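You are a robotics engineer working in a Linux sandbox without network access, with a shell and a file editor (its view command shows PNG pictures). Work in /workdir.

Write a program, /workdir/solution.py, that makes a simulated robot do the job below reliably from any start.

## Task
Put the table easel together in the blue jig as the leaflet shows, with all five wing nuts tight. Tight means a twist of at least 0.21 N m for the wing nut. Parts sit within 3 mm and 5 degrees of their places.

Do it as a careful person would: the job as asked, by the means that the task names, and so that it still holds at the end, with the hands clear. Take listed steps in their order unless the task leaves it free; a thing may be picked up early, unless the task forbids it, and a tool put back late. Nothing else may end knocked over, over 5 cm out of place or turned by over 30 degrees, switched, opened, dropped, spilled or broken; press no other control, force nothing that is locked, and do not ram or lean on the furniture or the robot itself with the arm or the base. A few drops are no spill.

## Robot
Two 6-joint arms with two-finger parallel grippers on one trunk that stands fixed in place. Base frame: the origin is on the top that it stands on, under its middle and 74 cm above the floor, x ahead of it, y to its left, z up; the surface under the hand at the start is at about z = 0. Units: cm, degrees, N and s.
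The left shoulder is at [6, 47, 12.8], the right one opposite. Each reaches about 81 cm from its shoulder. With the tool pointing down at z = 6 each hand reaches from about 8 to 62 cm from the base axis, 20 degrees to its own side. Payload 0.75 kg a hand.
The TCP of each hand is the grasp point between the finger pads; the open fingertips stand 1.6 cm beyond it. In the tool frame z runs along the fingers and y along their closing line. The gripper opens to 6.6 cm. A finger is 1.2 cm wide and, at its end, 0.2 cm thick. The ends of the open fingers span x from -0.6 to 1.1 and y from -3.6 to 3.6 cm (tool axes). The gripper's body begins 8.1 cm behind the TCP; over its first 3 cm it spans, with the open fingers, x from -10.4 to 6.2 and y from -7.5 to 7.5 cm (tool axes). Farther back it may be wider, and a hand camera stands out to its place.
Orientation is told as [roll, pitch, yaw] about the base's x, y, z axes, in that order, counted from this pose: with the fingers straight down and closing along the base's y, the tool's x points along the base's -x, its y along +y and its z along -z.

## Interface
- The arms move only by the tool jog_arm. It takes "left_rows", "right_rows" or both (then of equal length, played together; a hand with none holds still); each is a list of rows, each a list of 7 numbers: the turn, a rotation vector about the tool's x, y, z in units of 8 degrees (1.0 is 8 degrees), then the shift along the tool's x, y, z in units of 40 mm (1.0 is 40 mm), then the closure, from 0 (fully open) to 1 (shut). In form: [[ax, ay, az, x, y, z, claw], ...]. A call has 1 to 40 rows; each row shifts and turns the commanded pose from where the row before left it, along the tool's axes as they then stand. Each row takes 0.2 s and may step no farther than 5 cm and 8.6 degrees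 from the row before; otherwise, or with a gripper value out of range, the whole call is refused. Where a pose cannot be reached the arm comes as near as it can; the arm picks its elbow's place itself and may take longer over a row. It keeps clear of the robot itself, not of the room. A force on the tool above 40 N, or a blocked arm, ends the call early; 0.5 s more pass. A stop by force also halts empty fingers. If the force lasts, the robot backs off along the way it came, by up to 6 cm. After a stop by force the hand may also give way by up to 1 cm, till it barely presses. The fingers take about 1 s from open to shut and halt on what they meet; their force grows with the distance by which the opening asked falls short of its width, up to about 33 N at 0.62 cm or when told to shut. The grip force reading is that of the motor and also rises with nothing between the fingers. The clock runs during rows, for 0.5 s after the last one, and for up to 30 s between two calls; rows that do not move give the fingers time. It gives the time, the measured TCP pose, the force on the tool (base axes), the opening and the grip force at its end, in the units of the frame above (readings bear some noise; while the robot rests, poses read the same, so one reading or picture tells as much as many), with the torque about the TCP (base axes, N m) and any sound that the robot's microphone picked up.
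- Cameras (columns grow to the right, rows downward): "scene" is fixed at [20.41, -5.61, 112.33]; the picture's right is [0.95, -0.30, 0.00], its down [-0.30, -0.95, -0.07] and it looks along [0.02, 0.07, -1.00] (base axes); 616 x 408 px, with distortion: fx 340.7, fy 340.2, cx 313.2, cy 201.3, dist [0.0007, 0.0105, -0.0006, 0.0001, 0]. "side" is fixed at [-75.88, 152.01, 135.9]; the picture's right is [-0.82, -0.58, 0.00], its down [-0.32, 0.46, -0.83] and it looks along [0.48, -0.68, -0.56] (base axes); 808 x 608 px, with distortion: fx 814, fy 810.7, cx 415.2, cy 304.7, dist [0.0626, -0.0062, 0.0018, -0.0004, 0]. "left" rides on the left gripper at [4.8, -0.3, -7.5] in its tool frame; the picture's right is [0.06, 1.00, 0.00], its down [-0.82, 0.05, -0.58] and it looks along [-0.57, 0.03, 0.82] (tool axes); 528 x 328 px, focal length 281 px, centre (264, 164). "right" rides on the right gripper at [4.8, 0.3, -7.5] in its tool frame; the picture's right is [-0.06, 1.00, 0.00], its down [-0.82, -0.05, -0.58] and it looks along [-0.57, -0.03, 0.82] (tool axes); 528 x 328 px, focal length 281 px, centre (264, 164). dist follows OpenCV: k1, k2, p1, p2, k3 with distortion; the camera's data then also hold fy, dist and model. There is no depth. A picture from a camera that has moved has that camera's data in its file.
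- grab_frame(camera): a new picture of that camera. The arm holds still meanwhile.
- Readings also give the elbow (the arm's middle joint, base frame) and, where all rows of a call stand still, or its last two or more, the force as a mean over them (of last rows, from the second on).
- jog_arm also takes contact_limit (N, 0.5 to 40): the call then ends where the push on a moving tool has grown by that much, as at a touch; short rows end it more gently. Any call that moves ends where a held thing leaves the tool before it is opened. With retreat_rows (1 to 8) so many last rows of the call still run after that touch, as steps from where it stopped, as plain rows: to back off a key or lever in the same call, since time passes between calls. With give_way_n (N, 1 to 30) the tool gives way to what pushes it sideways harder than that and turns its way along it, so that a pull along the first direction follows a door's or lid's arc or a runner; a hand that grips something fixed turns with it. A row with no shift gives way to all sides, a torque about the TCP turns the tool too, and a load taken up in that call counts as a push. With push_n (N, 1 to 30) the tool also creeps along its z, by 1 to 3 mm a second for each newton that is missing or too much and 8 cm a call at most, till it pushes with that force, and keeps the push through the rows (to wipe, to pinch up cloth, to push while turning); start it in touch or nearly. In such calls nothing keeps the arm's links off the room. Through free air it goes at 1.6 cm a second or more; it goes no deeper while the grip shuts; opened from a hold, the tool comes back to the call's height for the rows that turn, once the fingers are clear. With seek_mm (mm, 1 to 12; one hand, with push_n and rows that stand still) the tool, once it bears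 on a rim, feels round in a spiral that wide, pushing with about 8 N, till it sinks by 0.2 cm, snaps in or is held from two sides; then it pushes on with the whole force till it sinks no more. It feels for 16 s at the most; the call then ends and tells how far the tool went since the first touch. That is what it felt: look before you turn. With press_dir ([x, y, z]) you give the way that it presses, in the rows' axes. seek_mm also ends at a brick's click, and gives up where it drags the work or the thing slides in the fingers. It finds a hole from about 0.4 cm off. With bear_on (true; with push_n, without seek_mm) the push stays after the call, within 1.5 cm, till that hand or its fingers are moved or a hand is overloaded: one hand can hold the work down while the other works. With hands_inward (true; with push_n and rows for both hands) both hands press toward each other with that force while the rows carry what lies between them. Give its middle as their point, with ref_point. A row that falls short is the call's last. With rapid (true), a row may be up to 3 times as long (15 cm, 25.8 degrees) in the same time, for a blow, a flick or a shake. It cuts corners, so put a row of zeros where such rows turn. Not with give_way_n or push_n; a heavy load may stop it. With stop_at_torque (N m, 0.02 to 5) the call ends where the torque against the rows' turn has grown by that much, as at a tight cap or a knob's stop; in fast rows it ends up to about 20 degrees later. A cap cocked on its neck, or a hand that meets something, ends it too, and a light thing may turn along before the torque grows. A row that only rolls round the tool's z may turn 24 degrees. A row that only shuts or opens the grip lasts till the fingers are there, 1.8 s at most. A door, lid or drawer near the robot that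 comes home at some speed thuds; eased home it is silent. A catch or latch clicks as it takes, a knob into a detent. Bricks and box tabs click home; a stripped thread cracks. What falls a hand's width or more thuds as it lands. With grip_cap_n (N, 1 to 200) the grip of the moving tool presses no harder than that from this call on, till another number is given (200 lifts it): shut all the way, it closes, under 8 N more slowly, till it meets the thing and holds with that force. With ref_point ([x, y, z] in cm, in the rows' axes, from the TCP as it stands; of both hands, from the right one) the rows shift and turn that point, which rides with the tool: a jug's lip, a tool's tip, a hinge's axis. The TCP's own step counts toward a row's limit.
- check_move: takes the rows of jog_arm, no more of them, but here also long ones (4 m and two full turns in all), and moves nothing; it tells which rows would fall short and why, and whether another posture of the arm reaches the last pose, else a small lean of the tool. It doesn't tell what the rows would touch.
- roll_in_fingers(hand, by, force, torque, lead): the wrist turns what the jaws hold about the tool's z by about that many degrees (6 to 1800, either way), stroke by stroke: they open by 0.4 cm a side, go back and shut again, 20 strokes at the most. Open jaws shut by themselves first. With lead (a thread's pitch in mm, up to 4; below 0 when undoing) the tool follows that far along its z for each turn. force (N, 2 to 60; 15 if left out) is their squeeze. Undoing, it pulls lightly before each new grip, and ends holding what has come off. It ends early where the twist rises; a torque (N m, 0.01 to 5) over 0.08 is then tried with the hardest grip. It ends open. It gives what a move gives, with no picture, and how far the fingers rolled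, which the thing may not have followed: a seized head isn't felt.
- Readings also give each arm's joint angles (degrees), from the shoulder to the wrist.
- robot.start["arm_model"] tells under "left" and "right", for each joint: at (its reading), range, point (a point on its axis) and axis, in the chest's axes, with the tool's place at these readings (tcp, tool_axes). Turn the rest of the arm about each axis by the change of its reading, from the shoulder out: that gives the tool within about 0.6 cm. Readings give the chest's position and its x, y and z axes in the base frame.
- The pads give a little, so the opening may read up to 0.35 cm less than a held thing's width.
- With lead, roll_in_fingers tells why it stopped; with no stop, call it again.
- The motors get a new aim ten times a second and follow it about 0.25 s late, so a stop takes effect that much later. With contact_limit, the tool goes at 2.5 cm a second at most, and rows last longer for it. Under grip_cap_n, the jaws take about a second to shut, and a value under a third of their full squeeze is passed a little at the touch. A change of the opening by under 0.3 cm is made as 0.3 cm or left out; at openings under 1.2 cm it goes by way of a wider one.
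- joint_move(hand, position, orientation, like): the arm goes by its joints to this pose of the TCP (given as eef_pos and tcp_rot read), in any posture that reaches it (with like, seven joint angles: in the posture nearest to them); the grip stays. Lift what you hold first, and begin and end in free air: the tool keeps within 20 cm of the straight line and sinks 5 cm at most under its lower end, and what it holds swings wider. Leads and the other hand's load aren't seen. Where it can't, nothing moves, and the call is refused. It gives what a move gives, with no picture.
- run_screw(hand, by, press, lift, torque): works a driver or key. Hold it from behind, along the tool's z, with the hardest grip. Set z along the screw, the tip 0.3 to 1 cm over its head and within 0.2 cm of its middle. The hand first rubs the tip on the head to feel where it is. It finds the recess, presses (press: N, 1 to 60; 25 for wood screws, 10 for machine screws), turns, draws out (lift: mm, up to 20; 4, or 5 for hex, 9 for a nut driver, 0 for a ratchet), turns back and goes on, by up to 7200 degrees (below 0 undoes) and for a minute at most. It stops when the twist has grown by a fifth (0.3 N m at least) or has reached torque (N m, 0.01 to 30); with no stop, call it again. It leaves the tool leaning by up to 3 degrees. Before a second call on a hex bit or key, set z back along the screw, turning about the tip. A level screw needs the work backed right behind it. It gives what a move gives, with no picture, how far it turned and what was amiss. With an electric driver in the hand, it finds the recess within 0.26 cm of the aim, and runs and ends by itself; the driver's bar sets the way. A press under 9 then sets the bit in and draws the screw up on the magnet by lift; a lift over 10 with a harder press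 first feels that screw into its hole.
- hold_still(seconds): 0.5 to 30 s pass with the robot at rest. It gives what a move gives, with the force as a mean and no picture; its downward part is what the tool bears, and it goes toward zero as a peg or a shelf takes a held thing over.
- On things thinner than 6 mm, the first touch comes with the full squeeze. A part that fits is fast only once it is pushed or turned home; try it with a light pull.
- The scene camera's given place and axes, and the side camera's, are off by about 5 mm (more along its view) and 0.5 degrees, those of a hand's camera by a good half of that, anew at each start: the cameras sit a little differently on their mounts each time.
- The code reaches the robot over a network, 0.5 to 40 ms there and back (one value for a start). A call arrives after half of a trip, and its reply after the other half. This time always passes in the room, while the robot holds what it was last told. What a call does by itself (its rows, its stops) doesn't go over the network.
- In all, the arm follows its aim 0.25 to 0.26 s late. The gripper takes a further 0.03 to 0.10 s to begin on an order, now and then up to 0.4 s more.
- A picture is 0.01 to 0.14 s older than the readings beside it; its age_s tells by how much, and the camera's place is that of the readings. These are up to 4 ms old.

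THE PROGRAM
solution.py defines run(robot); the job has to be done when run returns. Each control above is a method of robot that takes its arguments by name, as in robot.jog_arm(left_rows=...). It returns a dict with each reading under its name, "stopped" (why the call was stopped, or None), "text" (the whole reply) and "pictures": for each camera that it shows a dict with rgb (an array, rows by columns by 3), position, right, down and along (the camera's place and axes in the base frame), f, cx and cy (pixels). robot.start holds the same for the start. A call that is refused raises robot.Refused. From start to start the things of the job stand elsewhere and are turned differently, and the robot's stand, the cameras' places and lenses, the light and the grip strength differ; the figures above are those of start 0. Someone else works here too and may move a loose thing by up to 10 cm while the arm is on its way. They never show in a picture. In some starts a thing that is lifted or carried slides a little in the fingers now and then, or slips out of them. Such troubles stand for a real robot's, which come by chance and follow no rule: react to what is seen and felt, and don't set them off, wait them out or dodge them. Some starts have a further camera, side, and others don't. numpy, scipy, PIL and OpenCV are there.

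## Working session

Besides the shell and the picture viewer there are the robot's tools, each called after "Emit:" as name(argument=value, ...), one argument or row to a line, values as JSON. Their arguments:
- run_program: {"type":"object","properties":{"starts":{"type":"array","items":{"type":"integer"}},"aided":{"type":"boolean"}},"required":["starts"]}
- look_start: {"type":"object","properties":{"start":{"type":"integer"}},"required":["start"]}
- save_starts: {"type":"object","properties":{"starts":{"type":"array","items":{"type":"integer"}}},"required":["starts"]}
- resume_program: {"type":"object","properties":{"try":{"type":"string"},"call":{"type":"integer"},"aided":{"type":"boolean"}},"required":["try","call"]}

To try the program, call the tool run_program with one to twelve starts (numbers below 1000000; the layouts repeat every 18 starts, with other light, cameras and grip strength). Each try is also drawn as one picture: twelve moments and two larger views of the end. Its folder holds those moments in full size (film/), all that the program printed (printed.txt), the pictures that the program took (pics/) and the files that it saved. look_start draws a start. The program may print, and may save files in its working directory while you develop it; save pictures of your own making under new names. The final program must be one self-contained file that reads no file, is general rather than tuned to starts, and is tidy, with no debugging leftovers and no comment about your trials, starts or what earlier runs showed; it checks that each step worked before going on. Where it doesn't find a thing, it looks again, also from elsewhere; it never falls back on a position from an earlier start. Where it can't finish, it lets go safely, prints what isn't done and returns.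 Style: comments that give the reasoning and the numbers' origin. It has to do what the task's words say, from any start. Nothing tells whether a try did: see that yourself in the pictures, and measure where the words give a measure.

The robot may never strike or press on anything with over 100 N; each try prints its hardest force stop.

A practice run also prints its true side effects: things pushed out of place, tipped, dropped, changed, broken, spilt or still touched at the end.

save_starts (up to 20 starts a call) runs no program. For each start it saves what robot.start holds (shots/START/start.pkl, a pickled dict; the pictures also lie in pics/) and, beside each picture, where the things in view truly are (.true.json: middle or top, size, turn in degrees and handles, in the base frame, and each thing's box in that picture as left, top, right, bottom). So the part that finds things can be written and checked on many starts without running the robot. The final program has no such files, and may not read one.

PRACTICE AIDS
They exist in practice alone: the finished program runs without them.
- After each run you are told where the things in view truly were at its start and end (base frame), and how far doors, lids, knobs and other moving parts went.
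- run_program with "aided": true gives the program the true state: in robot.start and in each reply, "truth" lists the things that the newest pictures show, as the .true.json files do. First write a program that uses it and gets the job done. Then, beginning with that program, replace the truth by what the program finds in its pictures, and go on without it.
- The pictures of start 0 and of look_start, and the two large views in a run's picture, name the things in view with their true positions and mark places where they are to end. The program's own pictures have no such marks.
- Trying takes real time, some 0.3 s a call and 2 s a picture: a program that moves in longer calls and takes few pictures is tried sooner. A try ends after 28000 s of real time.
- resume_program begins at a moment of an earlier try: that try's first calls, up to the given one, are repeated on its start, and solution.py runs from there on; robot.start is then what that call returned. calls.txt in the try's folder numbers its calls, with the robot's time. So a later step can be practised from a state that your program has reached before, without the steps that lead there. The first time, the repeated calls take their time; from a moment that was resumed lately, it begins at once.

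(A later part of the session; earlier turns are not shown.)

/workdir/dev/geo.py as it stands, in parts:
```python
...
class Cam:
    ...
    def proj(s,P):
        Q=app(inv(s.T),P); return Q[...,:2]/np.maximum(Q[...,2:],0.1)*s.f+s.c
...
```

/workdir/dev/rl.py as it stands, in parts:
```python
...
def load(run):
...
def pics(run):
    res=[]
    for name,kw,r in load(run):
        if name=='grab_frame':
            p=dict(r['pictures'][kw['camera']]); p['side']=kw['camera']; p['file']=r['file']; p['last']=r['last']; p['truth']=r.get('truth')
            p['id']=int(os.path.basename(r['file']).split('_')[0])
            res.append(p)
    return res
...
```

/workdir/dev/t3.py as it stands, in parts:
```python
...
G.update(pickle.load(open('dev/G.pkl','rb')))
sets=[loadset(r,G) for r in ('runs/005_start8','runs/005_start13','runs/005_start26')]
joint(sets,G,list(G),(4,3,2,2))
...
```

```bash
cd /workdir; cat dev/par.py dev/fit.py
```

```text
from geo import *
G=dict(pt=1.2, hx=9.0, rw=2.7, rl=9.6, rz=3.7, gh=1.0, gw=1.0, ch=0.3, hg=1.15, hy0=4.5, hy1=7.5, he=8.05, hew=1.3,
       lx=-9.0, lg=1.05, ly0=7.5, ly1=10.5, le=11.05, lew=1.3, lgh=1.0,
       rail_h=1.2, rail_s=2.0, rail_m=2.5, rail_d=6.0, sr=0.3, led_h=3.6, led_s=1.7, led_d=9.0, dow=0.7, dr=0.28,
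       leg_a=2.5, leg_b=20.75, leg_w=25.0, leg_t=1.0, hole=0.36, mast_a=6.8, mast_b=24.8, mast_c=1.6, mast_t=1.0,
       leaf_h=1.0, leaf_t=0.2, piv=4.0, prop_0=4.4, prop_1=23.0, prop_2=24.0, prop_t=1.0, prop_w=1.0)
def guide(x0,x1,y0,y1,z0,z1,c):
    return Solid(box(x0,x1,y0,y1,z0,z1-c)+box(x0+c,x1-c,y0+c,y1-c,z1,z1),'wood')
def jig(g):
    S=[Solid(box(-15,15,-13.5,13.5,0,g['pt']),'blue',0.6),Solid(box(g['hx']-g['rw'],g['hx']+g['rw'],-g['rl'],g['rl'],g['pt'],g['rz']),'wood')]
    for x,gap,y0,y1,e,ew,z,h in ((g['hx'],g['hg'],g['hy0'],g['hy1'],g['he'],g['hew'],g['rz'],g['gh']),(g['lx'],g['lg'],g['ly0'],g['ly1'],g['le'],g['lew'],g['pt'],g['lgh'])):
        for s in (1,-1):
            a,b=sorted((s*y0,s*y1))
            S+=[guide(x+gap,x+gap+g['gw'],a,b,z,z+h,g['ch']),guide(x-gap-g['gw'],x-gap,a,b,z,z+h,g['ch'])]
            a,b=sorted((s*e,s*(e+g['gw'])))
            S+=[guide(x-ew,x+ew,a,b,z,z+h,g['ch'])]
    return Shape(S)
def stud(x,z0,z1,r,kind='steel'): return Solid(disc(x,0,z0,r,16)+disc(x,0,z1-0.1,r,16)+disc(x,0,z1,r-0.1,16),kind)
def rail(g):
    h=g['rail_h']
    return Shape([Solid(box(-8,8,-1.1,1.1,0,h),'wood')]+[stud(x,h,h+l,g['sr']) for x,l in ((-g['rail_d'],g['rail_s']),(0,g['rail_m']),(g['rail_d'],g['rail_s']))])
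def ledge(g):
    h=g['led_h']
    return Shape([Solid(box(-11,11,-1,1,0,h),'wood')]+[stud(x,h,h+g['led_s'],g['sr']) for x in (-g['led_d'],g['led_d'])]+[stud(0,h,h+g['dow'],g['dr'],'wood')])
def leg(g):
    L=26.1/2; t=g['leg_t']
    return Shape([Solid(box(L-g['leg_w'],L,-1,1,0,t),'wood'),Solid(box(-L,L-g['leg_w'],-1,1,0,t),'black')],[ring(L-g[k],0,t,g['hole']) for k in ('leg_a','leg_b')])
def mast(g):
    L=26.3/2; t=g['mast_t']; c=L-g['mast_c']
    return Shape([Solid(box(-L,c,-1.1,1.1,0,t),'wood'),Solid(box(c,c+.6,-1.1,1.1,0,t)+box(L,L,-.3,.3,.2,t-.2),'brass')],[ring(L-g[k],0,t,g['hole']) for k in ('mast_a','mast_b')])
def prop(g):
    x=2.05; t=g['prop_t']; w=g['prop_w']
    return Shape([Solid(box(x-g['prop_1'],x-g['prop_0'],-w,w,0,t),'wood'),Solid(box(x-g['prop_2'],x-g['prop_1'],-w,w,0,t),'black'),Solid(box(x-g['piv'],x,-1,1,0,g['leaf_t']),'brass')],[ring(x-g['leaf_h'],0,g['leaf_t'],g['hole'])])
def board(w,l): return Shape([Solid(box(-l/2,l/2,-w/2,w/2,0,1.1),'grey',0.6)])
def world(truth,g):
    W=[]
    for t in truth:
        n=t['name']; c=t['centre']
        if 'yaw' not in t: continue
        z=t['foot_top_z'][0]; y=t['yaw']
        if n=='easel jig': W.append(['jig',jig(g),flat(c[0],c[1],0,y+90)])
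        if n=='head rail': W.append(['rail',rail(g),flat(c[0],c[1],z,y)])
        if n=='picture ledge': W.append(['ledge',ledge(g),flat(c[0],c[1],z,y)])
        if n=='easel leg': W.append(['leg',leg(g),flat(c[0],c[1],z,y+90)])
        if n=='easel mast': W.append(['mast',mast(g),flat(c[0],c[1],z,y+90)])
        if n=='hinged prop': W.append(['prop',prop(g),flat(c[0],c[1],z,y+90)])
        if n=='leg board': W.append(['lboard',board(23,31),flat(c[0],c[1],0,y+90)])
        if n=='rail board': W.append(['rboard',board(23,28),flat(c[0],c[1],0,y+90)])
    return W
def visible(cam,W,k):
    _,sh,T=W[k]; c=app(inv(T),cam.T[:3,3]); idx,sil=sh.edges(c)
    P=app(T,sh.E[idx,:3]); uv=cam.proj(P); Q=app(inv(cam.T),P)
    ok=(uv>3).all(1)&(uv<[524,324]).all(1)&(Q[:,2]>2); idx,P=idx[ok],P[ok]
    for _,s2,T2 in W:
        if len(idx)==0: break
        I=inv(T2); ok=~s2.hides(app(I,cam.T[:3,3]),app(I,P)); idx,P=idx[ok],P[ok]
    return idx,P
def overlay(cam,W,s=2):
    im=cv2.resize(cam.rgb[...,::-1],None,fx=s,fy=s,interpolation=cv2.INTER_CUBIC)
    for k in range(len(W)):
        idx,P=visible(cam,W,k)
        for u in (cam.proj(P)+.5)*s-.5: cv2.circle(im,(int(round(u[0]*16)),int(round(u[1]*16))),14,(0,0,255),-1,cv2.LINE_AA,4)
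    return im
from par import *
KINDS=['table','wood','blue','grey','black','brass','steel','hole','finger']
PAL={'table':(105,115,92),'wood':(205,160,105),'blue':(75,100,130),'grey':(95,85,85),'black':(40,38,38),'brass':(140,95,25),'steel':(130,130,130),'hole':(45,30,20),'finger':(40,38,38)}
def feat(rgb):
    l=np.log(np.asarray(rgb,np.float32)+12); r,g,b=l[...,0],l[...,1],l[...,2]
    return np.stack([(r+g+b)/3*0.35,(r-b)*0.7,(g-(r+b)/2)*1.4],-1)
PF=feat([PAL[k] for k in KINDS])
def finger_shape(op,m=0.0):
    S=[]
    for s in (1,-1):
        y=lambda v:s*(op/2+v)
        S.append(Solid([(-0.22,y(0),1.65),(0.88,y(0),1.65),(-0.22,y(.05),1.65),(0.88,y(.05),1.65),(2.15,y(.5),-4.5),(2.15,y(2.55),-4.5),(-2.8,y(.68),-6),(-2.8,y(3.1),-6),(1,y(.68),-6)],'finger',0.15))
        S.append(Solid([(x,y(v),z) for x,z in ((2.0,-3.9),(2.5,-4.3),(2.7,-4.8),(2.65,-5.4),(2.4,-5.8),(1.5,-6.6),(1.0,-4.3),(0,-7)) for v in (0.55,2.3 if z>-4.9 else 2.15)],'finger'))
    return Shape(S)
def sight(cam,W,k,sub=1):
    _,sh,T=W[k]; c=cam.T[:3,3]; idx,sil=sh.edges(app(inv(T),c)); idx=idx[::sub]
    P=app(T,sh.E[idx,:3]); uv=cam.proj(P); Q=app(inv(cam.T),P)
    ok=(uv>3).all(1)&(uv<[524,324]).all(1)&(Q[:,2]>2)
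    if hasattr(cam,'free'): ok[ok]=cam.free[uv[ok,1].astype(int),uv[ok,0].astype(int)]
    idx,P,uv=idx[ok],P[ok],uv[ok]
    L=np.linalg.norm(P-c,axis=1); best=np.full(len(P),np.inf); back=np.zeros(len(P),int)
    for j,(_,s2,T2) in enumerate(W):
        I=inv(T2); o=app(I,c); d=(app(I,P)-o)/L[:,None]
        for i,x in enumerate(s2.solids):
            m=x.V.mean(0)-o; r2=((x.V-x.V.mean(0))**2).sum(1).max()
            near=np.flatnonzero((m@m-(d@m)**2<r2)&((sh.owner[idx]!=i)|(j!=k)))
            if not len(near): continue
            den=d[near]@x.planes[:,:3].T; num=-(x.planes[:,:3]@o+x.planes[:,3])
            with np.errstate(divide='ignore',invalid='ignore'): t=num/den
            t0=np.where(den<0,t,0).max(1); t1=np.where(den>=0,t,np.inf).min(1)
            hit=(t1-t0>0.03)&(t0<best[near]); best[near[hit]]=t0[hit]; back[near[hit]]=KINDS.index(x.kind)
    ok=best>L-0.12; idx,P,uv,back=idx[ok],P[ok],uv[ok],back[ok]
    own=np.array([KINDS.index(x.kind) for x in sh.solids]+[KINDS.index('hole')])[sh.owner[idx]]
    back=np.where(sil[idx]|(own==KINDS.index('hole')),back,own)
    t=cam.proj(P+0.01*sh.E[idx,3:6]@T[:3,:3].T)-uv; tl=np.linalg.norm(t,axis=1); n=np.stack([t[:,1],-t[:,0]],1)/(tl[:,None]+1e-9)
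    out=sh.E[idx,6:9]+sh.E[idx,9:12]
    hole=own==KINDS.index('hole'); out[hole]=np.cross(sh.E[idx[hole],3:6],[0,0,1])
    n*=np.where(((cam.proj(P+0.01*out@T[:3,:3].T)-uv)*n).sum(1)<0,-1,1)[:,None]
    ok=tl*100*0.35>0.8
    return idx[ok],P[ok],uv[ok],n[ok],own[ok],back[ok]
def search(cam,uv,n,own,back,r):
    s=np.arange(-r-1.5,r+1.51,0.5); t=np.stack([-n[:,1],n[:,0]],1)
    prof=0
    for a in (-1,0,1):
        X=(uv[:,None]+a*t[:,None]+n[:,None]*s[None,:,None]).astype(np.float32)
        prof=prof+cv2.remap(cam.F,X[...,0],X[...,1],cv2.INTER_LINEAR,borderMode=cv2.BORDER_REPLICATE)/3
    g=prof[:,2:]-prof[:,:-2]; s=s[1:-1]
    e=PF[back]-PF[own]; same=np.linalg.norm(e,axis=1)<1e-3; e=e/(np.linalg.norm(e,axis=1)[:,None]+1e-9)
    m=np.where(same[:,None],np.abs(g[...,0]),(g*e[:,None]).sum(2))
    pk=(m[:,1:-1]>m[:,:-2])&(m[:,1:-1]>=m[:,2:])
    sc=np.where(pk,m[:,1:-1]*np.exp(-0.5*(s[1:-1]/r)**2*2),0); j=sc.argmax(1)+1; i=np.arange(len(uv))
    a,b,c=m[i,j-1],m[i,j],m[i,j+1]
    off=s[j]+0.5*np.clip(0.5*(a-c)/(a-2*b+c-1e-9),-.5,.5)
    w=np.clip((b-0.008)/0.03,0,1)*(sc.max(1)>0)*np.where(same,0.5,1)
    return off,w,same
def jac(cam,P,n):
    Q=app(inv(cam.T),P); z=Q[:,2]
    g=np.stack([n[:,0]/z,n[:,1]/z,-(n*Q[:,:2]).sum(1)/z**2],1)*cam.f
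    return g@cam.T[:3,:3].T
def nudge(T,d,c):
    R=rotv(d[3:]); return pose(R@(T[:3,3]-c)+c+d[:3],R@T[:3,:3])
def prep(p,rgb,off=(0,0,0),pad=9):
    import kin
    cam=Cam(p,rgb); cam.F=cv2.GaussianBlur(feat(rgb),(0,0),0.7); r=p['last']; side=p['side']; cam.side=side; cam.id=p.get('id'); cam.read=r
    cam.tool=pose(r[side+'_eef_pos'],kin.rpy2R(r[side+'_tcp_rot'])); cam.op=r[side+'_opening']
    m=np.zeros((328,528),np.uint8)
    for x in finger_shape(cam.op).solids:
        uv=np.clip(cam.proj(app(cam.tool,x.V-np.array(off))),-3000,3000); cv2.fillConvexPoly(m,cv2.convexHull(uv.astype(np.int32)),1)
    cam.free=cv2.dilate(m,np.ones((2*pad+1,)*2))==0
    return cam
def coarse(cam,W,R=45):
    gx,gy=[cv2.Sobel(cv2.GaussianBlur(cam.F,(0,0),1.5),-1,a,1-a)/8*cam.free[...,None] for a in (1,0)]
    gx,gy=[np.pad(x,((R+2,R+2),(R+2,R+2),(0,0))) for x in (gx,gy)]
    best=(-1,); T0=cam.T.copy(); wr=app(cam.tool,[0,0,-20]); free=cam.free; del cam.free
    for it in range(2):
      for a in np.radians(np.arange(-6,6.1,1.5)):
        cam.T=nudge(T0,np.r_[0,0,0,T0[:3,2]*a],T0[:3,3]); acc=0
        for k in range(len(W)):
            idx,P,uv,n,own,back=sight(cam,W,k,3)
            for u,nn,e in zip(np.round(uv).astype(int),n,PF[back]-PF[own]):
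                if e@e<1e-4: continue
                e=e/np.linalg.norm(e); sl=np.s_[u[1]+2:u[1]+2*R+3,u[0]+2:u[0]+2*R+3]
                acc=acc+np.clip((gx[sl]*nn[0]+gy[sl]*nn[1])@e,0,0.02)
        if np.max(acc)>best[0]: best=(np.max(acc),cam.T.copy(),np.array(np.unravel_index(np.argmax(acc),acc.shape))[::-1]-R)
      sh=best[2]; k=1/(1+10/max(8,cam.T[2,3]*1.1))
      cam.T=nudge(best[1],np.r_[0,0,0,best[1][:3,:3]@[sh[1]/cam.f*k*0.9,-sh[0]/cam.f*k*0.9,0]],wr) if it==0 else nudge(best[1],np.r_[0,0,0,best[1][:3,:3]@[sh[1]/cam.f*0.9,-sh[0]/cam.f*0.9,0]],best[1][:3,3])
      T0=cam.T.copy(); best=(-1,)
    cam.free=free
def refine(cam,W,rs=(8,6,5,4,3,3,2,2),pr=(1.0,4)):
    for r in rs:
        H=np.diag([1/pr[0]**2]*3+[1/np.radians(pr[1])**2]*3)*3; c=cam.T[:3,3]
        b=-H@np.r_[c-cam.T0[:3,3],Rot.from_matrix(cam.T[:3,:3]@cam.T0[:3,:3].T).as_rotvec()]; Js=[];os_=[];ws=[]
        for k in range(len(W)):
            idx,P,uv,n,own,back=sight(cam,W,k)
            if not len(idx): continue
            off,w,same=search(cam,uv,n,own,back,r); g=jac(cam,P,n)
            Js.append(-np.hstack([g,np.cross(P-c,g)])); os_.append(off); ws.append(w*np.where(same,r<=4,1))
        if not Js: return None
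        J,o,w0=np.vstack(Js),np.concatenate(os_),np.concatenate(ws); d=np.zeros(6)
        for it in range(6):
            w=w0/(1+((o-J@d)/(r/4))**2); d=np.linalg.solve(H+(J.T*w)@J,b+(J.T*w)@o)
        cam.T=nudge(cam.T,d,c)
    e=o-J@d
    return len(o),(w0*(abs(e)<1)).sum()/len(o),np.sqrt((w*e*e).sum()/w.sum())
```

View /workdir/start0/pics/000_scene.png

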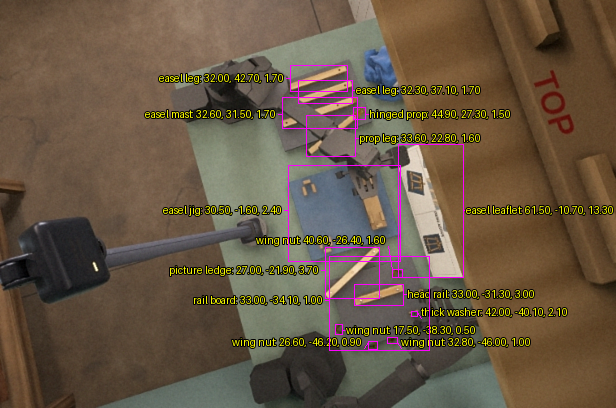

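```bash
cd /workdir; cat dev/t4.py dev/geofit.py; python -c "
import json
for t in json.load(open('shots/1/pics/000_scene.true.json')): print(t)
" | cut -c1-420; python -c "
import pickle; print(pickle.load(open('dev/G2.pkl','rb')))"
```

```text
import sys; sys.path.insert(0,'dev')
from geo import *; import kin, pickle
from scipy.optimize import least_squares
np.set_printoptions(precision=2,suppress=True,linewidth=200)
S=pickle.load(open('dev/cams5.pkl','rb'))
def X(side):
    sg=1 if side=='left' else -1
    r=np.array([sg*0.06,0.9982,0]); d=np.array([-0.8166,sg*0.049,-0.5752]); a=np.array([-0.574,sg*0.0345,0.818])
    u,_,v=np.linalg.svd(np.stack([r,d,a],1)); return pose([4.745,-sg*0.285,-7.48],u@v)
def grav(side,q):
    p,R,pts,ax=kin.fk(side,q,True)
    sh,e,w=pts[0],pts[2],pts[3]
    M=[(0.8,sh+(e-sh)*.65,1),(0.7,e+(w-e)*.55,2),(0.4,w+R[:,2]*4.5,4),(0.65,w+R@[-1.5,0,9],5)]
    return np.array([sum(np.cross((c-pts[j])/100,[0,0,-9.81*m])@ax[j] for m,c,k in M if k>=j) for j in range(6)])
D=[]
for si,cams in enumerate(S):
  for side in ('right','left'):
    d=[]
    for c in cams:
        if c['side']!=side or c['good']/max(1,c['n'])<0.4 or c['n']<250: continue
        t0=c['T0']@inv(X(side)); q0=kin.ik(side,t0[:3,3],t0[:3,:3])
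        if q0 is None: continue
        C=np.linalg.inv(c['H'])*0.5+np.diag([.03**2]*3+[np.radians(.08)**2]*3)
        d.append((q0,grav(side,q0),c['T'],np.linalg.cholesky(np.linalg.inv(C)).T,c['id'],c['read']))
    D.append((si,side,d))
def res(x,side,d,raw=False):
    out=[]
    for q,g,T,L,_,_ in d:
        dq=np.radians(x[:6]+x[12:18]*g+x[18:24]*np.tanh(g/0.05))
        M=pose(*kin.fk(side,q+dq))@pose(x[6:9],rotv(np.radians(x[9:12])))@X(side)
        e=np.r_[T[:3,3]-M[:3,3]-x[24:27],Rot.from_matrix(T[:3,:3]@M[:3,:3].T).as_rotvec()]
        out.append(e*[1,1,1,57.3,57.3,57.3] if raw else L@e)
    return np.array(out) if raw else np.r_[np.concatenate(out),x/PR]
for PR in (np.r_[[3]*6,[.3]*3,[.3]*3,[1e-3]*12,[1e-3]*3],np.r_[[3]*6,[.3]*3,[.3]*3,[1]*12,[.2]*3]):
  for si,side,d in D:
    r=least_squares(res,np.zeros(27),args=(side,d),loss='soft_l1',f_scale=2,x_scale=PR); x=r.x; e=res(x,side,d,True)
    print(si,side[0],len(d),'off',x[:6],'cam',x[6:12],'rms',np.sqrt((e**2).mean(0)))
    if PR[12]>.1: print('      comp',x[12:18],'bl',x[18:24],x[24:])
from fit import *; import rl, pickle, kin
from scipy.spatial import cKDTree
import par
MK={'jig':jig,'rail':rail,'ledge':ledge,'leg':leg,'mast':mast,'prop':prop}
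def dgeo(name,g,keys):
    if name not in MK: return {}
    s0=MK[name](g); out={}
    key=lambda s:np.c_[s.E[:,:3],0.2*(s.E[:,6:9]+s.E[:,9:12]),s.owner]
    for k in keys:
        g2=dict(g); g2[k]+=1e-4; s1=MK[name](g2); d,i=cKDTree(key(s1)).query(key(s0))
        D=(s1.E[i,:3]-s0.E[:,:3])/1e-4; D[d>3e-4]=0
        if abs(D).max()>1e-3: out[k]=D
    return out
def joint(sets,g,keys,rs,pr=(1.0,4)):
    """sets: list of (cams, W)"""
    for r in rs:
        DG={n:dgeo(n,g,keys) for n in MK}
        nk=len(keys); N=nk+sum(6*len(c)+3*len(W) for c,W in sets); H=np.eye(N)*1e-6; H[:nk,:nk]+=np.eye(nk)*30; b=np.zeros(N); rows=[]; o0=nk; lay=[]
        for cams,W in sets:
            ow=o0; oc=o0+3*len(W); o0=oc+6*len(cams); lay.append((ow,oc))
            for k,w in enumerate(W):
                if len(w)==3: w.append(w[2].copy())
                h=np.diag([1/0.03**2,1/0.03**2,1/np.radians(.05 if w[0]=='jig' else .3)**2])*(30 if w[0]=='jig' else 3); s=slice(ow+3*k,ow+3*k+3); H[s,s]+=h
                b[s]-=h@np.r_[(w[2]-w[3])[:2,3],Rot.from_matrix(w[2][:3,:3]@w[3][:3,:3].T).as_rotvec()[2]]
            W3=[w[:3] for w in W]
            for i,cam in enumerate(cams):
                h=np.diag([1/pr[0]**2]*3+[1/np.radians(pr[1])**2]*3)*3; c=cam.T[:3,3]; s=slice(oc+6*i,oc+6*i+6); H[s,s]+=h
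                b[s]-=h@np.r_[c-cam.T0[:3,3],Rot.from_matrix(cam.T[:3,:3]@cam.T0[:3,:3].T).as_rotvec()]
                for k,(name,sh,T) in enumerate(W3):
                    idx,P,uv,n,own,back=sight(cam,W3,k)
                    if not len(idx): continue
                    off,w,same=search(cam,uv,n,own,back,r); gr=jac(cam,P,n); dg=DG.get(name,{})
                    cols=list(range(oc+6*i,oc+6*i+6))+list(range(ow+3*k,ow+3*k+3))+[keys.index(x) for x in dg]
                    J=np.column_stack([-gr,-np.cross(P-c,gr),gr[:,:2],np.cross(P-T[:3,3],gr)[:,2]]+[((D[idx]@T[:3,:3].T)*gr).sum(1) for D in dg.values()])
                    rows.append((np.array(cols),J,off,w,cam))
        d=np.zeros(N)
        for it in range(5):
            H2,b2=H.copy(),b.copy()
            for cols,J,o,w0,cam in rows:
                w=w0/(1+((o-J@d[cols])/(r/4))**2); H2[np.ix_(cols,cols)]+=(J.T*w)@J; b2[cols]+=(J.T*w)@o
            d=np.linalg.solve(H2,b2)
        for i,k in enumerate(keys): g[k]=float(g[k]+d[i])
        for (cams,W),(ow,oc) in zip(sets,lay):
            for k,w in enumerate(W):
                x=d[ow+3*k:ow+3*k+3]; w[2]=nudge(w[2],np.r_[x[:2],0,0,0,x[2]],w[2][:3,3])
                if w[0] in MK: w[1]=MK[w[0]](g)
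            for i,cam in enumerate(cams): cam.T=nudge(cam.T,d[oc+6*i:oc+6*i+6],cam.T[:3,3]); cam.H=H2[oc+6*i:oc+6*i+6,oc+6*i:oc+6*i+6]; cam.n=0; cam.good=0
        for cols,J,o,w0,cam in rows: cam.n+=len(o); cam.good+=(w0*(abs(o-J@d[cols])<0.8)).sum()
        print(r,round(sum(c.good for cs,_ in sets for c in cs)/sum(c.n for cs,_ in sets for c in cs),3))
    sd=np.sqrt(np.diag(np.linalg.inv(H2))[:nk])
    print({k:round(g[k],2) for k in keys})
def loadset(run,g):
    P=rl.pics(run); T={}
    for p in P:
        for t in p['truth']: T[(t['name'],tuple(t['centre']))]=t
    W=world(list(T.values()),g); cams=[]
    for p in P:
        cam=prep(p,rl.rgb(p)); coarse(cam,W); refine(cam,W); cams.append(cam)
    return cams,W
time_s
things
{'pt': 1.4530321061474132, 'hx': 9.105164394181811, 'rw': 2.4055642577893033, 'rl': 9.540118055198427, 'rz': 3.5914377339661026, 'gh': 0.8941144108367463, 'gw': 1.1277907989733578, 'ch': 0.20264927973306188, 'hg': 1.1384065766048799, 'hy0': 4.569334561994063, 'hy1': 7.58555066488741, 'he': 8.148552834141073, 'hew': 1.213205106956408, 'lx': -9.029784885666752, 'lg': 1.0330791719743444, 'ly0': 7.579507674393106, 'ly1': 10.594880845162896, 'le': 11.124361233059753, 'lew': 1.206236074898823, 'lgh': 0.8738394682768689, 'rail_h': 1.2022167718143753, 'rail_s': 1.8470672213515005, 'rail_m': 2.423744296417653, 'rail_d': 6.038422804922222, 'sr': 0.22500557010550928, 'led_h': 3.3877908592040806, 'led_s': 1.8664717169667369, 'led_d': 9.236920344699, 'dow': 1.0204164079558657, 'dr': 0.2801900827122212, 'leg_a': 2.130460422528227, 'leg_b': 20.437468217571258, 'leg_w': 25.12330151893269, 'leg_t': 1.062068648785103, 'hole': 0.30765745263757416, 'mast_a': 6.938338291943539, 'mast_b': 24.957375153706653, 'mast_c': 1.731790326504424, 'mast_t': 1.0817637742808215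, 'leaf_h': 1.0281165233118117, 'leaf_t': 0.14477008186929613, 'piv': 4.03158767087463, 'prop_0': 4.1665648399491175, 'prop_1': 23.222153768567466, 'prop_2': 24.135591831801054, 'prop_t': 0.9369205357599126, 'prop_w': 0.9290130066624067}
```

```bash
cd /workdir; python -c "
import json
for t in json.load(open('shots/1/pics/000_scene.true.json'))['things']: print(t)
" | cut -c1-420; cat dev/mont.py dev/crop.py; ls runs/004_start11 runs/004_start11/pics | head -30; cat runs/004_start11/calls.txt | head -20
```

```text
{'name': 'picture ledge', 'centre': [29.9, -24.0, 3.8], 'size': [22.0, 2.0, 5.3], 'yaw': 20.0, 'tilt': 0, 'foot_top_z': [1.1, 6.4], 'box': [294, 202, 356, 220]}
{'name': 'head rail', 'centre': [33.0, -31.3, 3.0], 'size': [16.0, 2.2, 3.7], 'yaw': 0.0, 'tilt': 0, 'foot_top_z': [1.1, 4.8], 'box': [307, 200, 342, 209]}
{'name': 'easel leg', 'centre': [25.1, 37.2, 1.7], 'size': [2.0, 26.1, 1.1], 'yaw': -68.0, 'tilt': 0, 'foot_top_z': [1.1, 2.2], 'box': [176, 282, 243, 295]}
{'name': 'easel leg', 'centre': [29.9, 31.2, 1.7], 'size': [2.0, 26.1, 1.1], 'yaw': -83.0, 'tilt': 0, 'foot_top_z': [1.1, 2.2], 'box': [184, 265, 240, 283]}
{'name': 'easel mast', 'centre': [30.7, 25.7, 1.7], 'size': [2.2, 26.3, 1.1], 'yaw': -83.0, 'tilt': 0, 'foot_top_z': [1.1, 2.2], 'box': [197, 258, 280, 275]}
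{'name': 'hinged prop', 'centre': [41.2, 21.4, 1.5], 'size': [2.0, 4.1, 0.8], 'yaw': -83.0, 'tilt': 0, 'foot_top_z': [1.1, 1.9], 'box': [209, 254, 223, 259]}
{'name': 'thick washer', 'centre': [42.0, -40.1, 2.1], 'size': [1.8, 1.8, 0.3], 'yaw': -90.0, 'tilt': 0, 'foot_top_z': [1.9, 2.2]}
{'name': 'wing nut', 'centre': [16.4, -35.5, 0.5], 'size': [3.2, 1.4, 1.8], 'yaw': 141.0, 'tilt': 115, 'foot_top_z': [-0.5, 1.5], 'box': [369, 214, 375, 219]}
{'name': 'wing nut', 'centre': [46.2, -32.6, 1.6], 'size': [3.2, 1.4, 1.8], 'yaw': -51.0, 'tilt': 115, 'foot_top_z': [0.6, 2.6]}
{'name': 'wing nut', 'centre': [25.7, -43.0, 1.6], 'size': [3.2, 1.4, 1.8], 'yaw': -43.0, 'tilt': 115, 'foot_top_z': [0.6, 2.6]}
{'name': 'wing nut', 'centre': [45.0, -46.4, 0.9], 'size': [3.2, 1.4, 1.8], 'yaw': 94.0, 'tilt': 88, 'foot_top_z': [-0.5, 2.2]}
{'name': 'wing nut', 'centre': [44.2, -25.7, 1.6], 'size': [3.2, 1.4, 1.8], 'yaw': -22.0, 'tilt': 115, 'foot_top_z': [0.6, 2.6]}
{'name': 'easel jig', 'centre': [30.5, -1.6, 2.4], 'size': [27.0, 30.0, 4.7], 'yaw': -90.0, 'tilt': 0, 'foot_top_z': [0.0, 4.7], 'box': [226, 214, 349, 266]}
{'name': 'prop leg', 'centre': [29.2, 19.8, 1.6], 'moves': 'turns', 'axis': [-0.13, 0.99, 0.0], 'pivot': [39.3, 21.1, 1.7], 'now': 0.0, 'shut_open': [0.0, 30.0], 'box': [221, 254, 285, 267]}
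{'name': 'rail board', 'centre': [33.0, -34.1, 1.0], 'size': [23.0, 28.0, 1.9], 'yaw': -90.0, 'tilt': 0, 'foot_top_z': [0.0, 1.9], 'box': [282, 194, 377, 227]}
{'name': 'easel leaflet', 'centre': [60.0, 1.3, 13.3], 'size': [42.0, 19.3, 26.5], 'yaw': -86.0, 'tilt': 0, 'foot_top_z': [0.0, 26.5], 'box': [151, 138, 261, 254]}
import sys, cv2, numpy as np, os
# mont.py out cols scale rot180 files...
out, cols, sc, rot = sys.argv[1], int(sys.argv[2]), float(sys.argv[3]), int(sys.argv[4])
ims=[]
for f in sys.argv[5:]:
    im=cv2.imread(f)
    if rot: im=im[::-1,::-1].copy()
    im=cv2.resize(im,None,fx=sc,fy=sc,interpolation=cv2.INTER_CUBIC if sc>1 else cv2.INTER_AREA)
    cv2.putText(im,os.path.basename(f)[:-4],(4,14),0,0.45,(0,255,255),1)
    ims.append(im)
h=max(i.shape[0] for i in ims); w=max(i.shape[1] for i in ims)
rows=(len(ims)+cols-1)//cols
M=np.zeros((rows*h,cols*w,3),np.uint8)
for k,i in enumerate(ims): M[k//cols*h:k//cols*h+i.shape[0],k%cols*w:k%cols*w+i.shape[1]]=i
cv2.imwrite(out,M)
import cv2, numpy as np
def crop(f,x0,y0,w,h,s,gamma=1.0,tick=20):
    im=cv2.imread(f) if isinstance(f,str) else f
    im=(255*(im/255.)**gamma).astype(np.uint8)
    o=cv2.resize(im[y0:y0+h,x0:x0+w],None,fx=s,fy=s,interpolation=cv2.INTER_CUBIC)
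    for x in range(-(-x0//tick)*tick,x0+w,tick):
        cv2.putText(o,str(x),(int((x-x0)*s)-10,14),0,.35,(0,255,255))
        for y in range(-(-y0//tick)*tick,y0+h,tick): cv2.circle(o,(int((x-x0+.5)*s),int((y-y0+.5)*s)),1,(0,255,255),-1)
    for y in range(-(-y0//tick)*tick,y0+h,tick): cv2.putText(o,str(y),(2,int((y-y0)*s)+4),0,.35,(0,255,255))
    return o
runs/004_start11:
calls.txt
film
film.png
log.pkl
pics
printed.txt
solution.py

runs/004_start11/pics:
000_left.json
000_left.png
000_right.json
000_right.png
000_scene.json
000_scene.png
000_side.json
000_side.png
002_left.json
002_left.png
004_left.json
004_left.png
007_left.json
007_left.png
009_left.json
009_left.png
011_left.json
011_left.png
014_left.json
014_left.png
1 2.4 s jog_arm
2 2.4 s grab_frame
3 3.8 s jog_arm
4 3.8 s grab_frame
5 7.0 s jog_arm
6 7.0 s grab_frame
7 8.9 s jog_arm
8 9.0 s grab_frame
9 11.3 s jog_arm
10 11.4 s grab_frame
11 12.7 s jog_arm
12 12.8 s grab_frame
13 15.1 s jog_arm
14 15.1 s grab_frame
15 16.5 s jog_arm
16 16.5 s grab_frame
17 18.3 s jog_arm
18 18.3 s grab_frame
19 20.3 s jog_arm
20 20.3 s grab_frame
```

```bash
cd /workdir; python - <<'E'
import json
for n in range(18):
    T=json.load(open(f'shots/{n}/pics/000_scene.true.json'))['things']
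    print(n,' | '.join(f"{t['centre'][0]:.0f},{t['centre'][1]:.0f},{t['centre'][2]:.1f} t{t.get('tilt',0):.0f} y{t.get('yaw',0):.0f}" for t in T if t['name']=='wing nut'))
E
```

```text
0 18,-38,0.5 t115 y-100 | 27,-46,0.9 t74 y-134 | 41,-26,1.6 t115 y7 | 33,-46,1.0 t64 y153 | 46,-35,1.6 t123 y20
1 16,-36,0.5 t115 y141 | 46,-33,1.6 t115 y-51 | 26,-43,1.6 t115 y-43 | 45,-46,0.9 t88 y94 | 44,-26,1.6 t115 y-22
2 20,-34,0.5 t115 y-169 | 50,-52,0.9 t0 y-148 | 48,-41,1.6 t115 y-179 | 29,-43,1.6 t115 y-114 | 49,-24,0.5 t115 y32
3 22,-33,0.5 t115 y76 | 51,-48,1.6 t115 y-36 | 32,-46,1.6 t115 y-74 | 39,-44,1.6 t115 y-19 | 51,-35,1.6 t115 y-20
4 23,-27,0.9 t75 y55 | 37,-38,1.6 t115 y10 | 38,-44,1.6 t115 y52 | 43,-45,1.4 t139 y67 | 47,-44,1.6 t115 y106
5 13,-36,0.5 t115 y-159 | 36,-43,1.6 t115 y62 | 26,-39,1.6 t115 y-174 | 45,-44,1.6 t115 y-50 | 24,-44,1.6 t115 y-118
6 20,-37,1.6 t122 y-55 | 38,-37,1.6 t115 y-159 | 34,-44,1.6 t115 y-55 | 47,-32,1.6 t123 y45 | 39,-42,1.6 t115 y-47
7 20,-32,0.5 t115 y-93 | 29,-44,1.6 t115 y-154 | 30,-49,1.6 t115 y157 | 44,-48,1.6 t115 y165 | 39,-47,1.6 t115 y117
8 18,-35,0.9 t75 y50 | 24,-45,1.6 t118 y23 | 41,-43,1.6 t115 y-158 | 46,-38,1.6 t115 y-110 | 28,-36,1.6 t115 y-34
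9 16,-36,1.6 t115 y94 | 34,-42,1.6 t115 y63 | 32,-48,1.6 t115 y-110 | 24,-42,1.6 t115 y-119 | 39,-41,1.6 t115 y126
10 13,-34,0.9 t0 y74 | 24,-49,1.6 t115 y167 | 40,-40,1.6 t115 y-151 | 33,-42,1.6 t115 y166 | 19,-32,1.6 t115 y-107
11 18,-36,0.9 t0 y86 | 26,-38,1.6 t115 y159 | 33,-37,1.6 t115 y129 | 36,-42,1.6 t119 y68 | 40,-32,1.6 t115 y85
12 14,-34,0.5 t115 y89 | 29,-37,1.6 t115 y144 | 35,-37,1.6 t115 y-39 | 40,-36,1.6 t115 y-27 | 45,-36,1.6 t115 y-146
13 24,-33,1.6 t119 y-46 | 29,-39,1.6 t115 y108 | 50,-44,1.6 t115 y-114 | 51,-34,1.6 t115 y-137 | 42,-37,1.6 t115 y15
14 10,-32,0.5 t115 y-41 | 18,-47,1.6 t115 y44 | 39,-50,1.6 t118 y-69 | 24,-48,1.6 t115 y-128 | 17,-26,0.9 t0 y5
15 23,-29,1.0 t62 y102 | 46,-33,1.6 t115 y33 | 30,-28,1.6 t115 y133 | 28,-43,1.6 t120 y28 | 42,-44,0.8 t81 y114
16 18,-41,0.5 t115 y55 | 35,-47,1.6 t115 y105 | 29,-26,0.9 t0 y-9 | 43,-49,1.6 t115 y-37 | 49,-35,1.6 t115 y-26
17 18,-33,0.5 t115 y175 | 28,-45,0.5 t115 y17 | 33,-35,2.0 t0 y-50 | 37,-41,2.0 t0 y-30 | 51,-30,1.6 t115 y-126
```

```bash
cd /workdir; export OMP_NUM_THREADS=1; python - <<'E'
import sys; sys.path.insert(0,'dev')
from geo import *; import rl
P=rl.pics(4)
ims=[]
for p in P:
    if p['side']!='right': continue
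    cam=Cam(p,rl.rgb(p))
    for t in p['truth']:
        if t['name'] in('wing nut','thick washer'):
            d=np.linalg.norm(np.array(t['centre'])-cam.T[:3,3])
            if d<17 and 'box' in t:
                b=t['box']; cx,cy=(b[0]+b[2])//2,(b[1]+b[3])//2; h=int(281*2.4/d)
                im=cv2.copyMakeBorder(cam.rgb,100,100,100,100,0)[cy-h+100:cy+h+100,cx-h+100:cx+h+100][::-1,::-1,::-1]
                im=cv2.resize(im,(300,300),interpolation=cv2.INTER_CUBIC)
                cv2.putText(im,f"{p['id']} d{d:.0f} t{t['tilt']} y{t['yaw']:.0f}",(3,14),0,.45,(0,255,255)); ims.append(im)
print(len(ims))
while len(ims)%5: ims.append(ims[0]*0)
cv2.imwrite('v/a.png',np.vstack([np.hstack(ims[i:i+5]) for i in range(0,min(len(ims),15),5)]))
E
```

```text
0Traceback (most recent call last):
  File "<stdin>", line 18, in <module>
    return _nx.concatenate(arrs, 0, dtype=dtype, casting=casting)
           ~~~~~~~~~~~~~~~^^^^^^^^^^^^^^^^^^^^^^^^^^^^^^^^^^^^^^^
ValueError: need at least one array to concatenate
```

View /workdir/v/a.png

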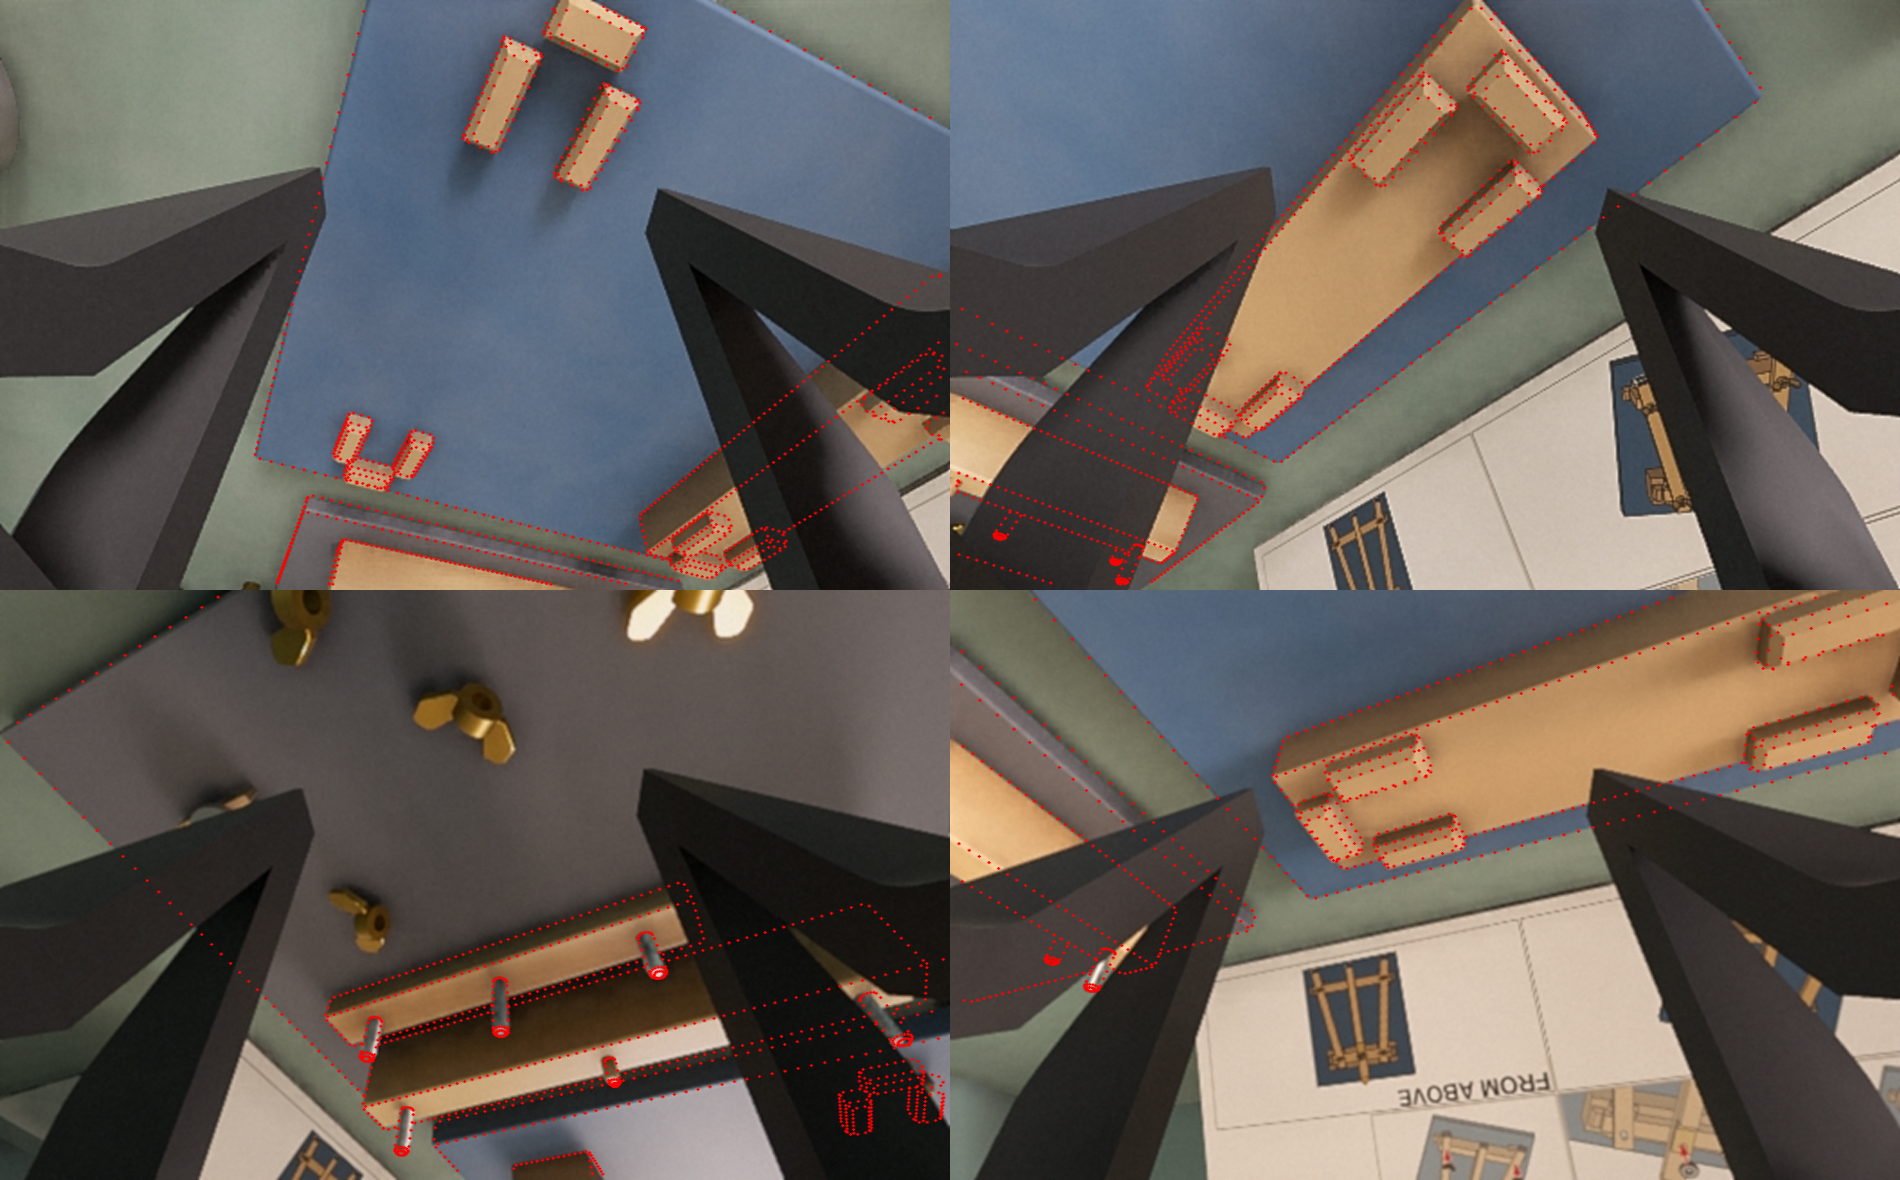

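```bash
cd /workdir; export OMP_NUM_THREADS=1; python - <<'E'
import sys; sys.path.insert(0,'dev')
from geo import *; import rl, pickle
S=pickle.load(open('dev/cams5.pkl','rb'))
ims=[]
for run,cams in zip(['runs/005_start8','runs/005_start13','runs/005_start26','runs/004_start11'],S):
  P=rl.pics(run); byid={c['id']:c for c in cams}
  for p in P:
    if p['side']!='right': continue
    cam=Cam(p,rl.rgb(p)); cam.T=byid[p['id']]['T']
    for t in p['truth']:
        if t['name'] in('wing nut',):
            d=np.linalg.norm(np.array(t['centre'])-cam.T[:3,3])
            if d<14.5:
                cx,cy=cam.proj(np.array(t['centre'])).astype(int); h=int(281*2.4/d)
                if not(30<cx<500 and 25<cy<300): continue
                im=cv2.copyMakeBorder(cam.rgb,100,100,100,100,0)[cy-h+100:cy+h+100,cx-h+100:cx+h+100][::-1,::-1,::-1]
                im=cv2.resize(im,(300,300),interpolation=cv2.INTER_CUBIC)
                cv2.putText(im,f"{run[-7:]} {p['id']} d{d:.0f} t{t['tilt']} y{t['yaw']:.0f}",(3,14),0,.45,(0,255,255)); ims.append(im)
print(len(ims))
while len(ims)%5: ims.append(ims[0]*0)
cv2.imwrite('v/a.png',np.vstack([np.hstack(ims[i:i+5]) for i in range(0,min(len(ims),15),5)]))
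E
```

```text
0Traceback (most recent call last):
  File "<stdin>", line 21, in <module>
    return _nx.concatenate(arrs, 0, dtype=dtype, casting=casting)
           ~~~~~~~~~~~~~~~^^^^^^^^^^^^^^^^^^^^^^^^^^^^^^^^^^^^^^^
ValueError: need at least one array to concatenate
```

View /workdir/v/a.png

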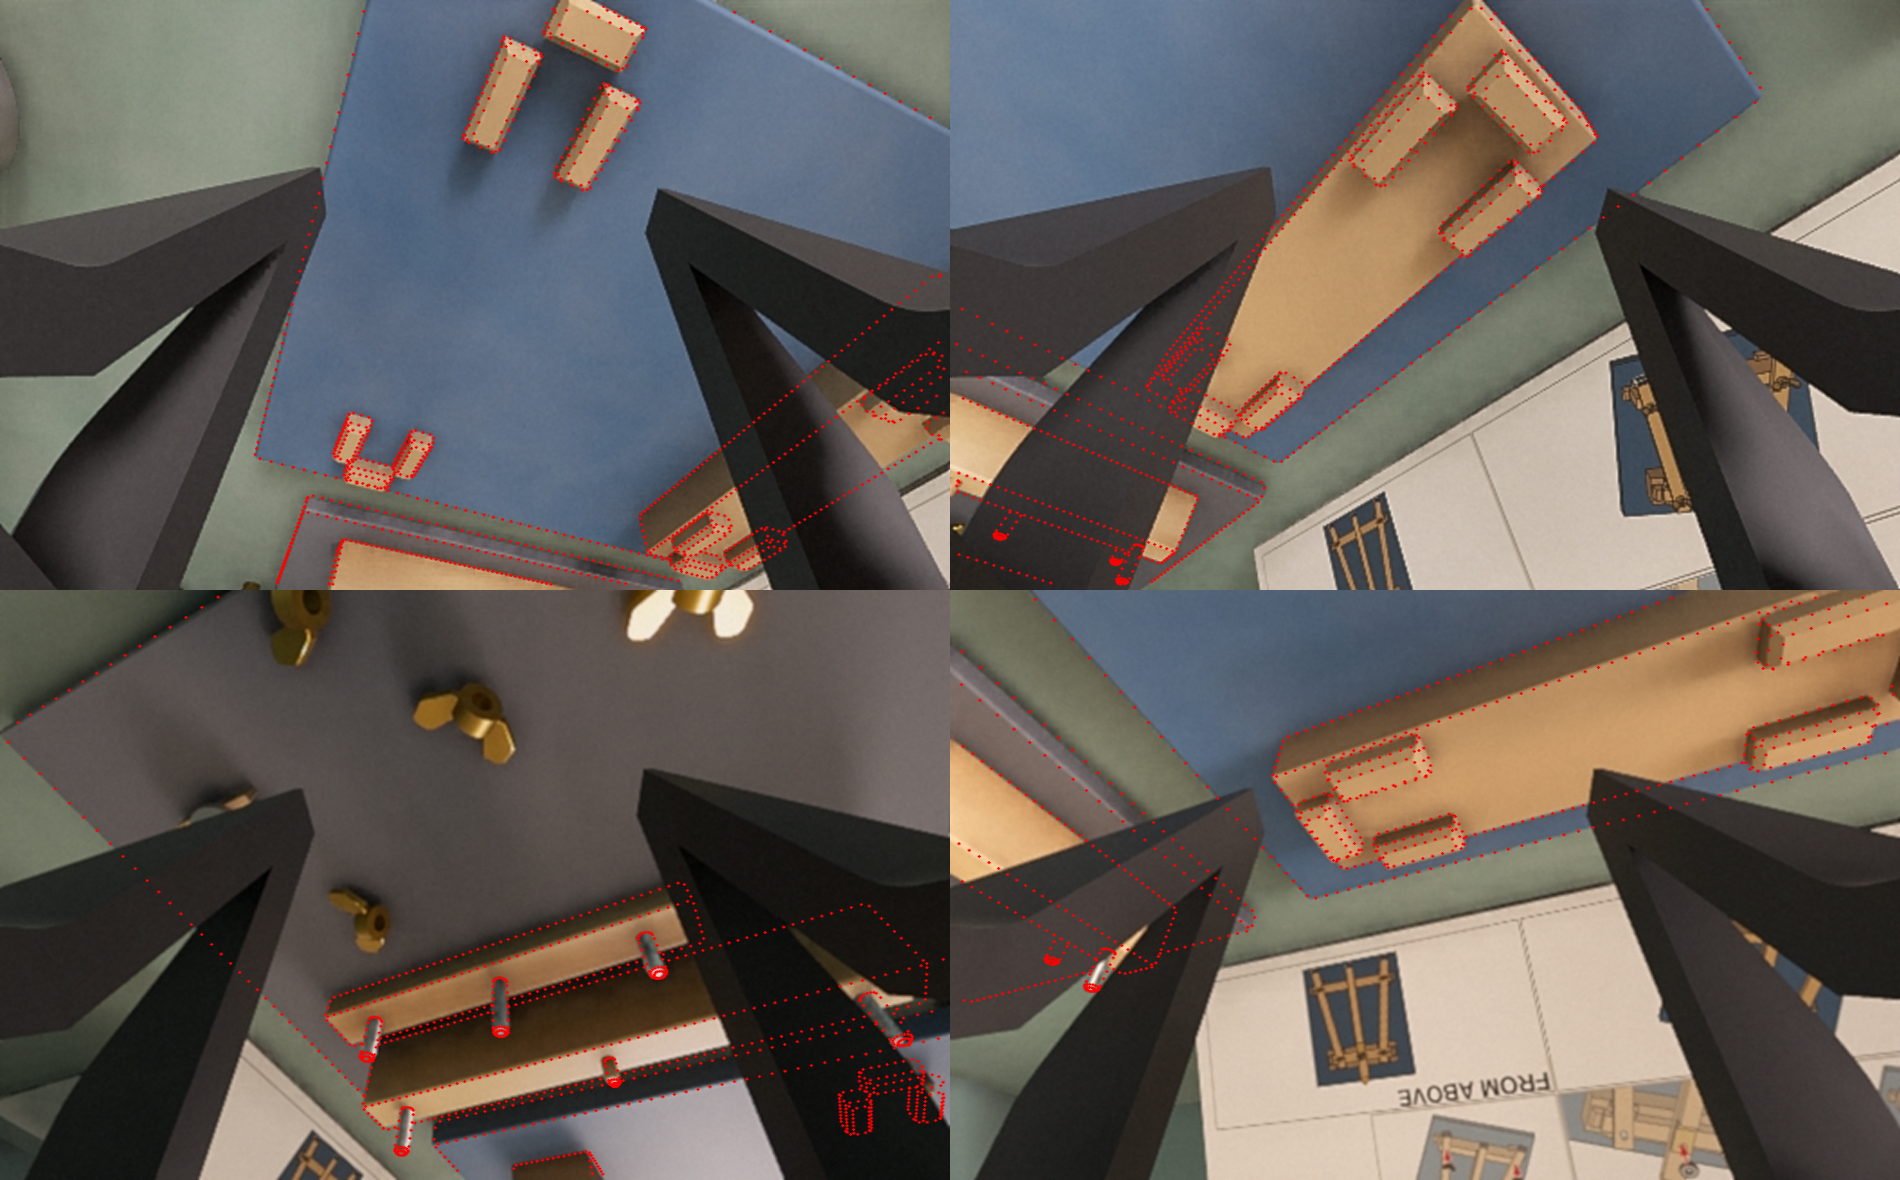

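```bash
cd /workdir; export OMP_NUM_THREADS=1; rm v/a.png; python - <<'E'
import sys; sys.path.insert(0,'dev')
from geo import *; import rl, pickle
S=pickle.load(open('dev/cams5.pkl','rb'))
L=[]
for run,cams in zip(['runs/005_start8','runs/005_start13','runs/005_start26','runs/004_start11'],S):
  P=rl.pics(run); byid={c['id']:c for c in cams}
  for p in P:
    if p['side']!='right': continue
    cam=Cam(p,rl.rgb(p)); cam.T=byid[p['id']]['T']
    for t in p['truth']:
        if t['name'] in('wing nut',):
            d=np.linalg.norm(np.array(t['centre'])-cam.T[:3,3])
            cx,cy=cam.proj(np.array(t['centre'])).astype(int); h=int(281*2.4/d)
            if not(30<cx<500 and 25<cy<300): continue
            im=cv2.copyMakeBorder(cam.rgb,100,100,100,100,0)[cy-h+100:cy+h+100,cx-h+100:cx+h+100][::-1,::-1,::-1]
            im=cv2.resize(im,(240,240),interpolation=cv2.INTER_CUBIC)
            cv2.putText(im,f"{run[-7:]} {p['id']} d{d:.0f} t{t['tilt']} y{t['yaw']:.0f}",(3,14),0,.45,(0,255,255)); L.append((d,im))
L.sort(key=lambda x:x[0]); print(len(L),[round(x[0],1) for x in L[:20]])
ims=[x[1] for x in L[:15]]
cv2.imwrite('v/a.png',np.vstack([np.hstack(ims[i:i+5]) for i in range(0,15,5)]))
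E
```

```text
95 [np.float64(16.2), np.float64(16.2), np.float64(16.3), np.float64(16.4), np.float64(16.4), np.float64(16.9), np.float64(17.7), np.float64(18.3), np.float64(18.5), np.float64(18.9), np.float64(19.1), np.float64(19.3), np.float64(19.4), np.float64(20.0), np.float64(20.0), np.float64(20.3), np.float64(20.3), np.float64(20.5), np.float64(20.6), np.float64(21.7)]
```

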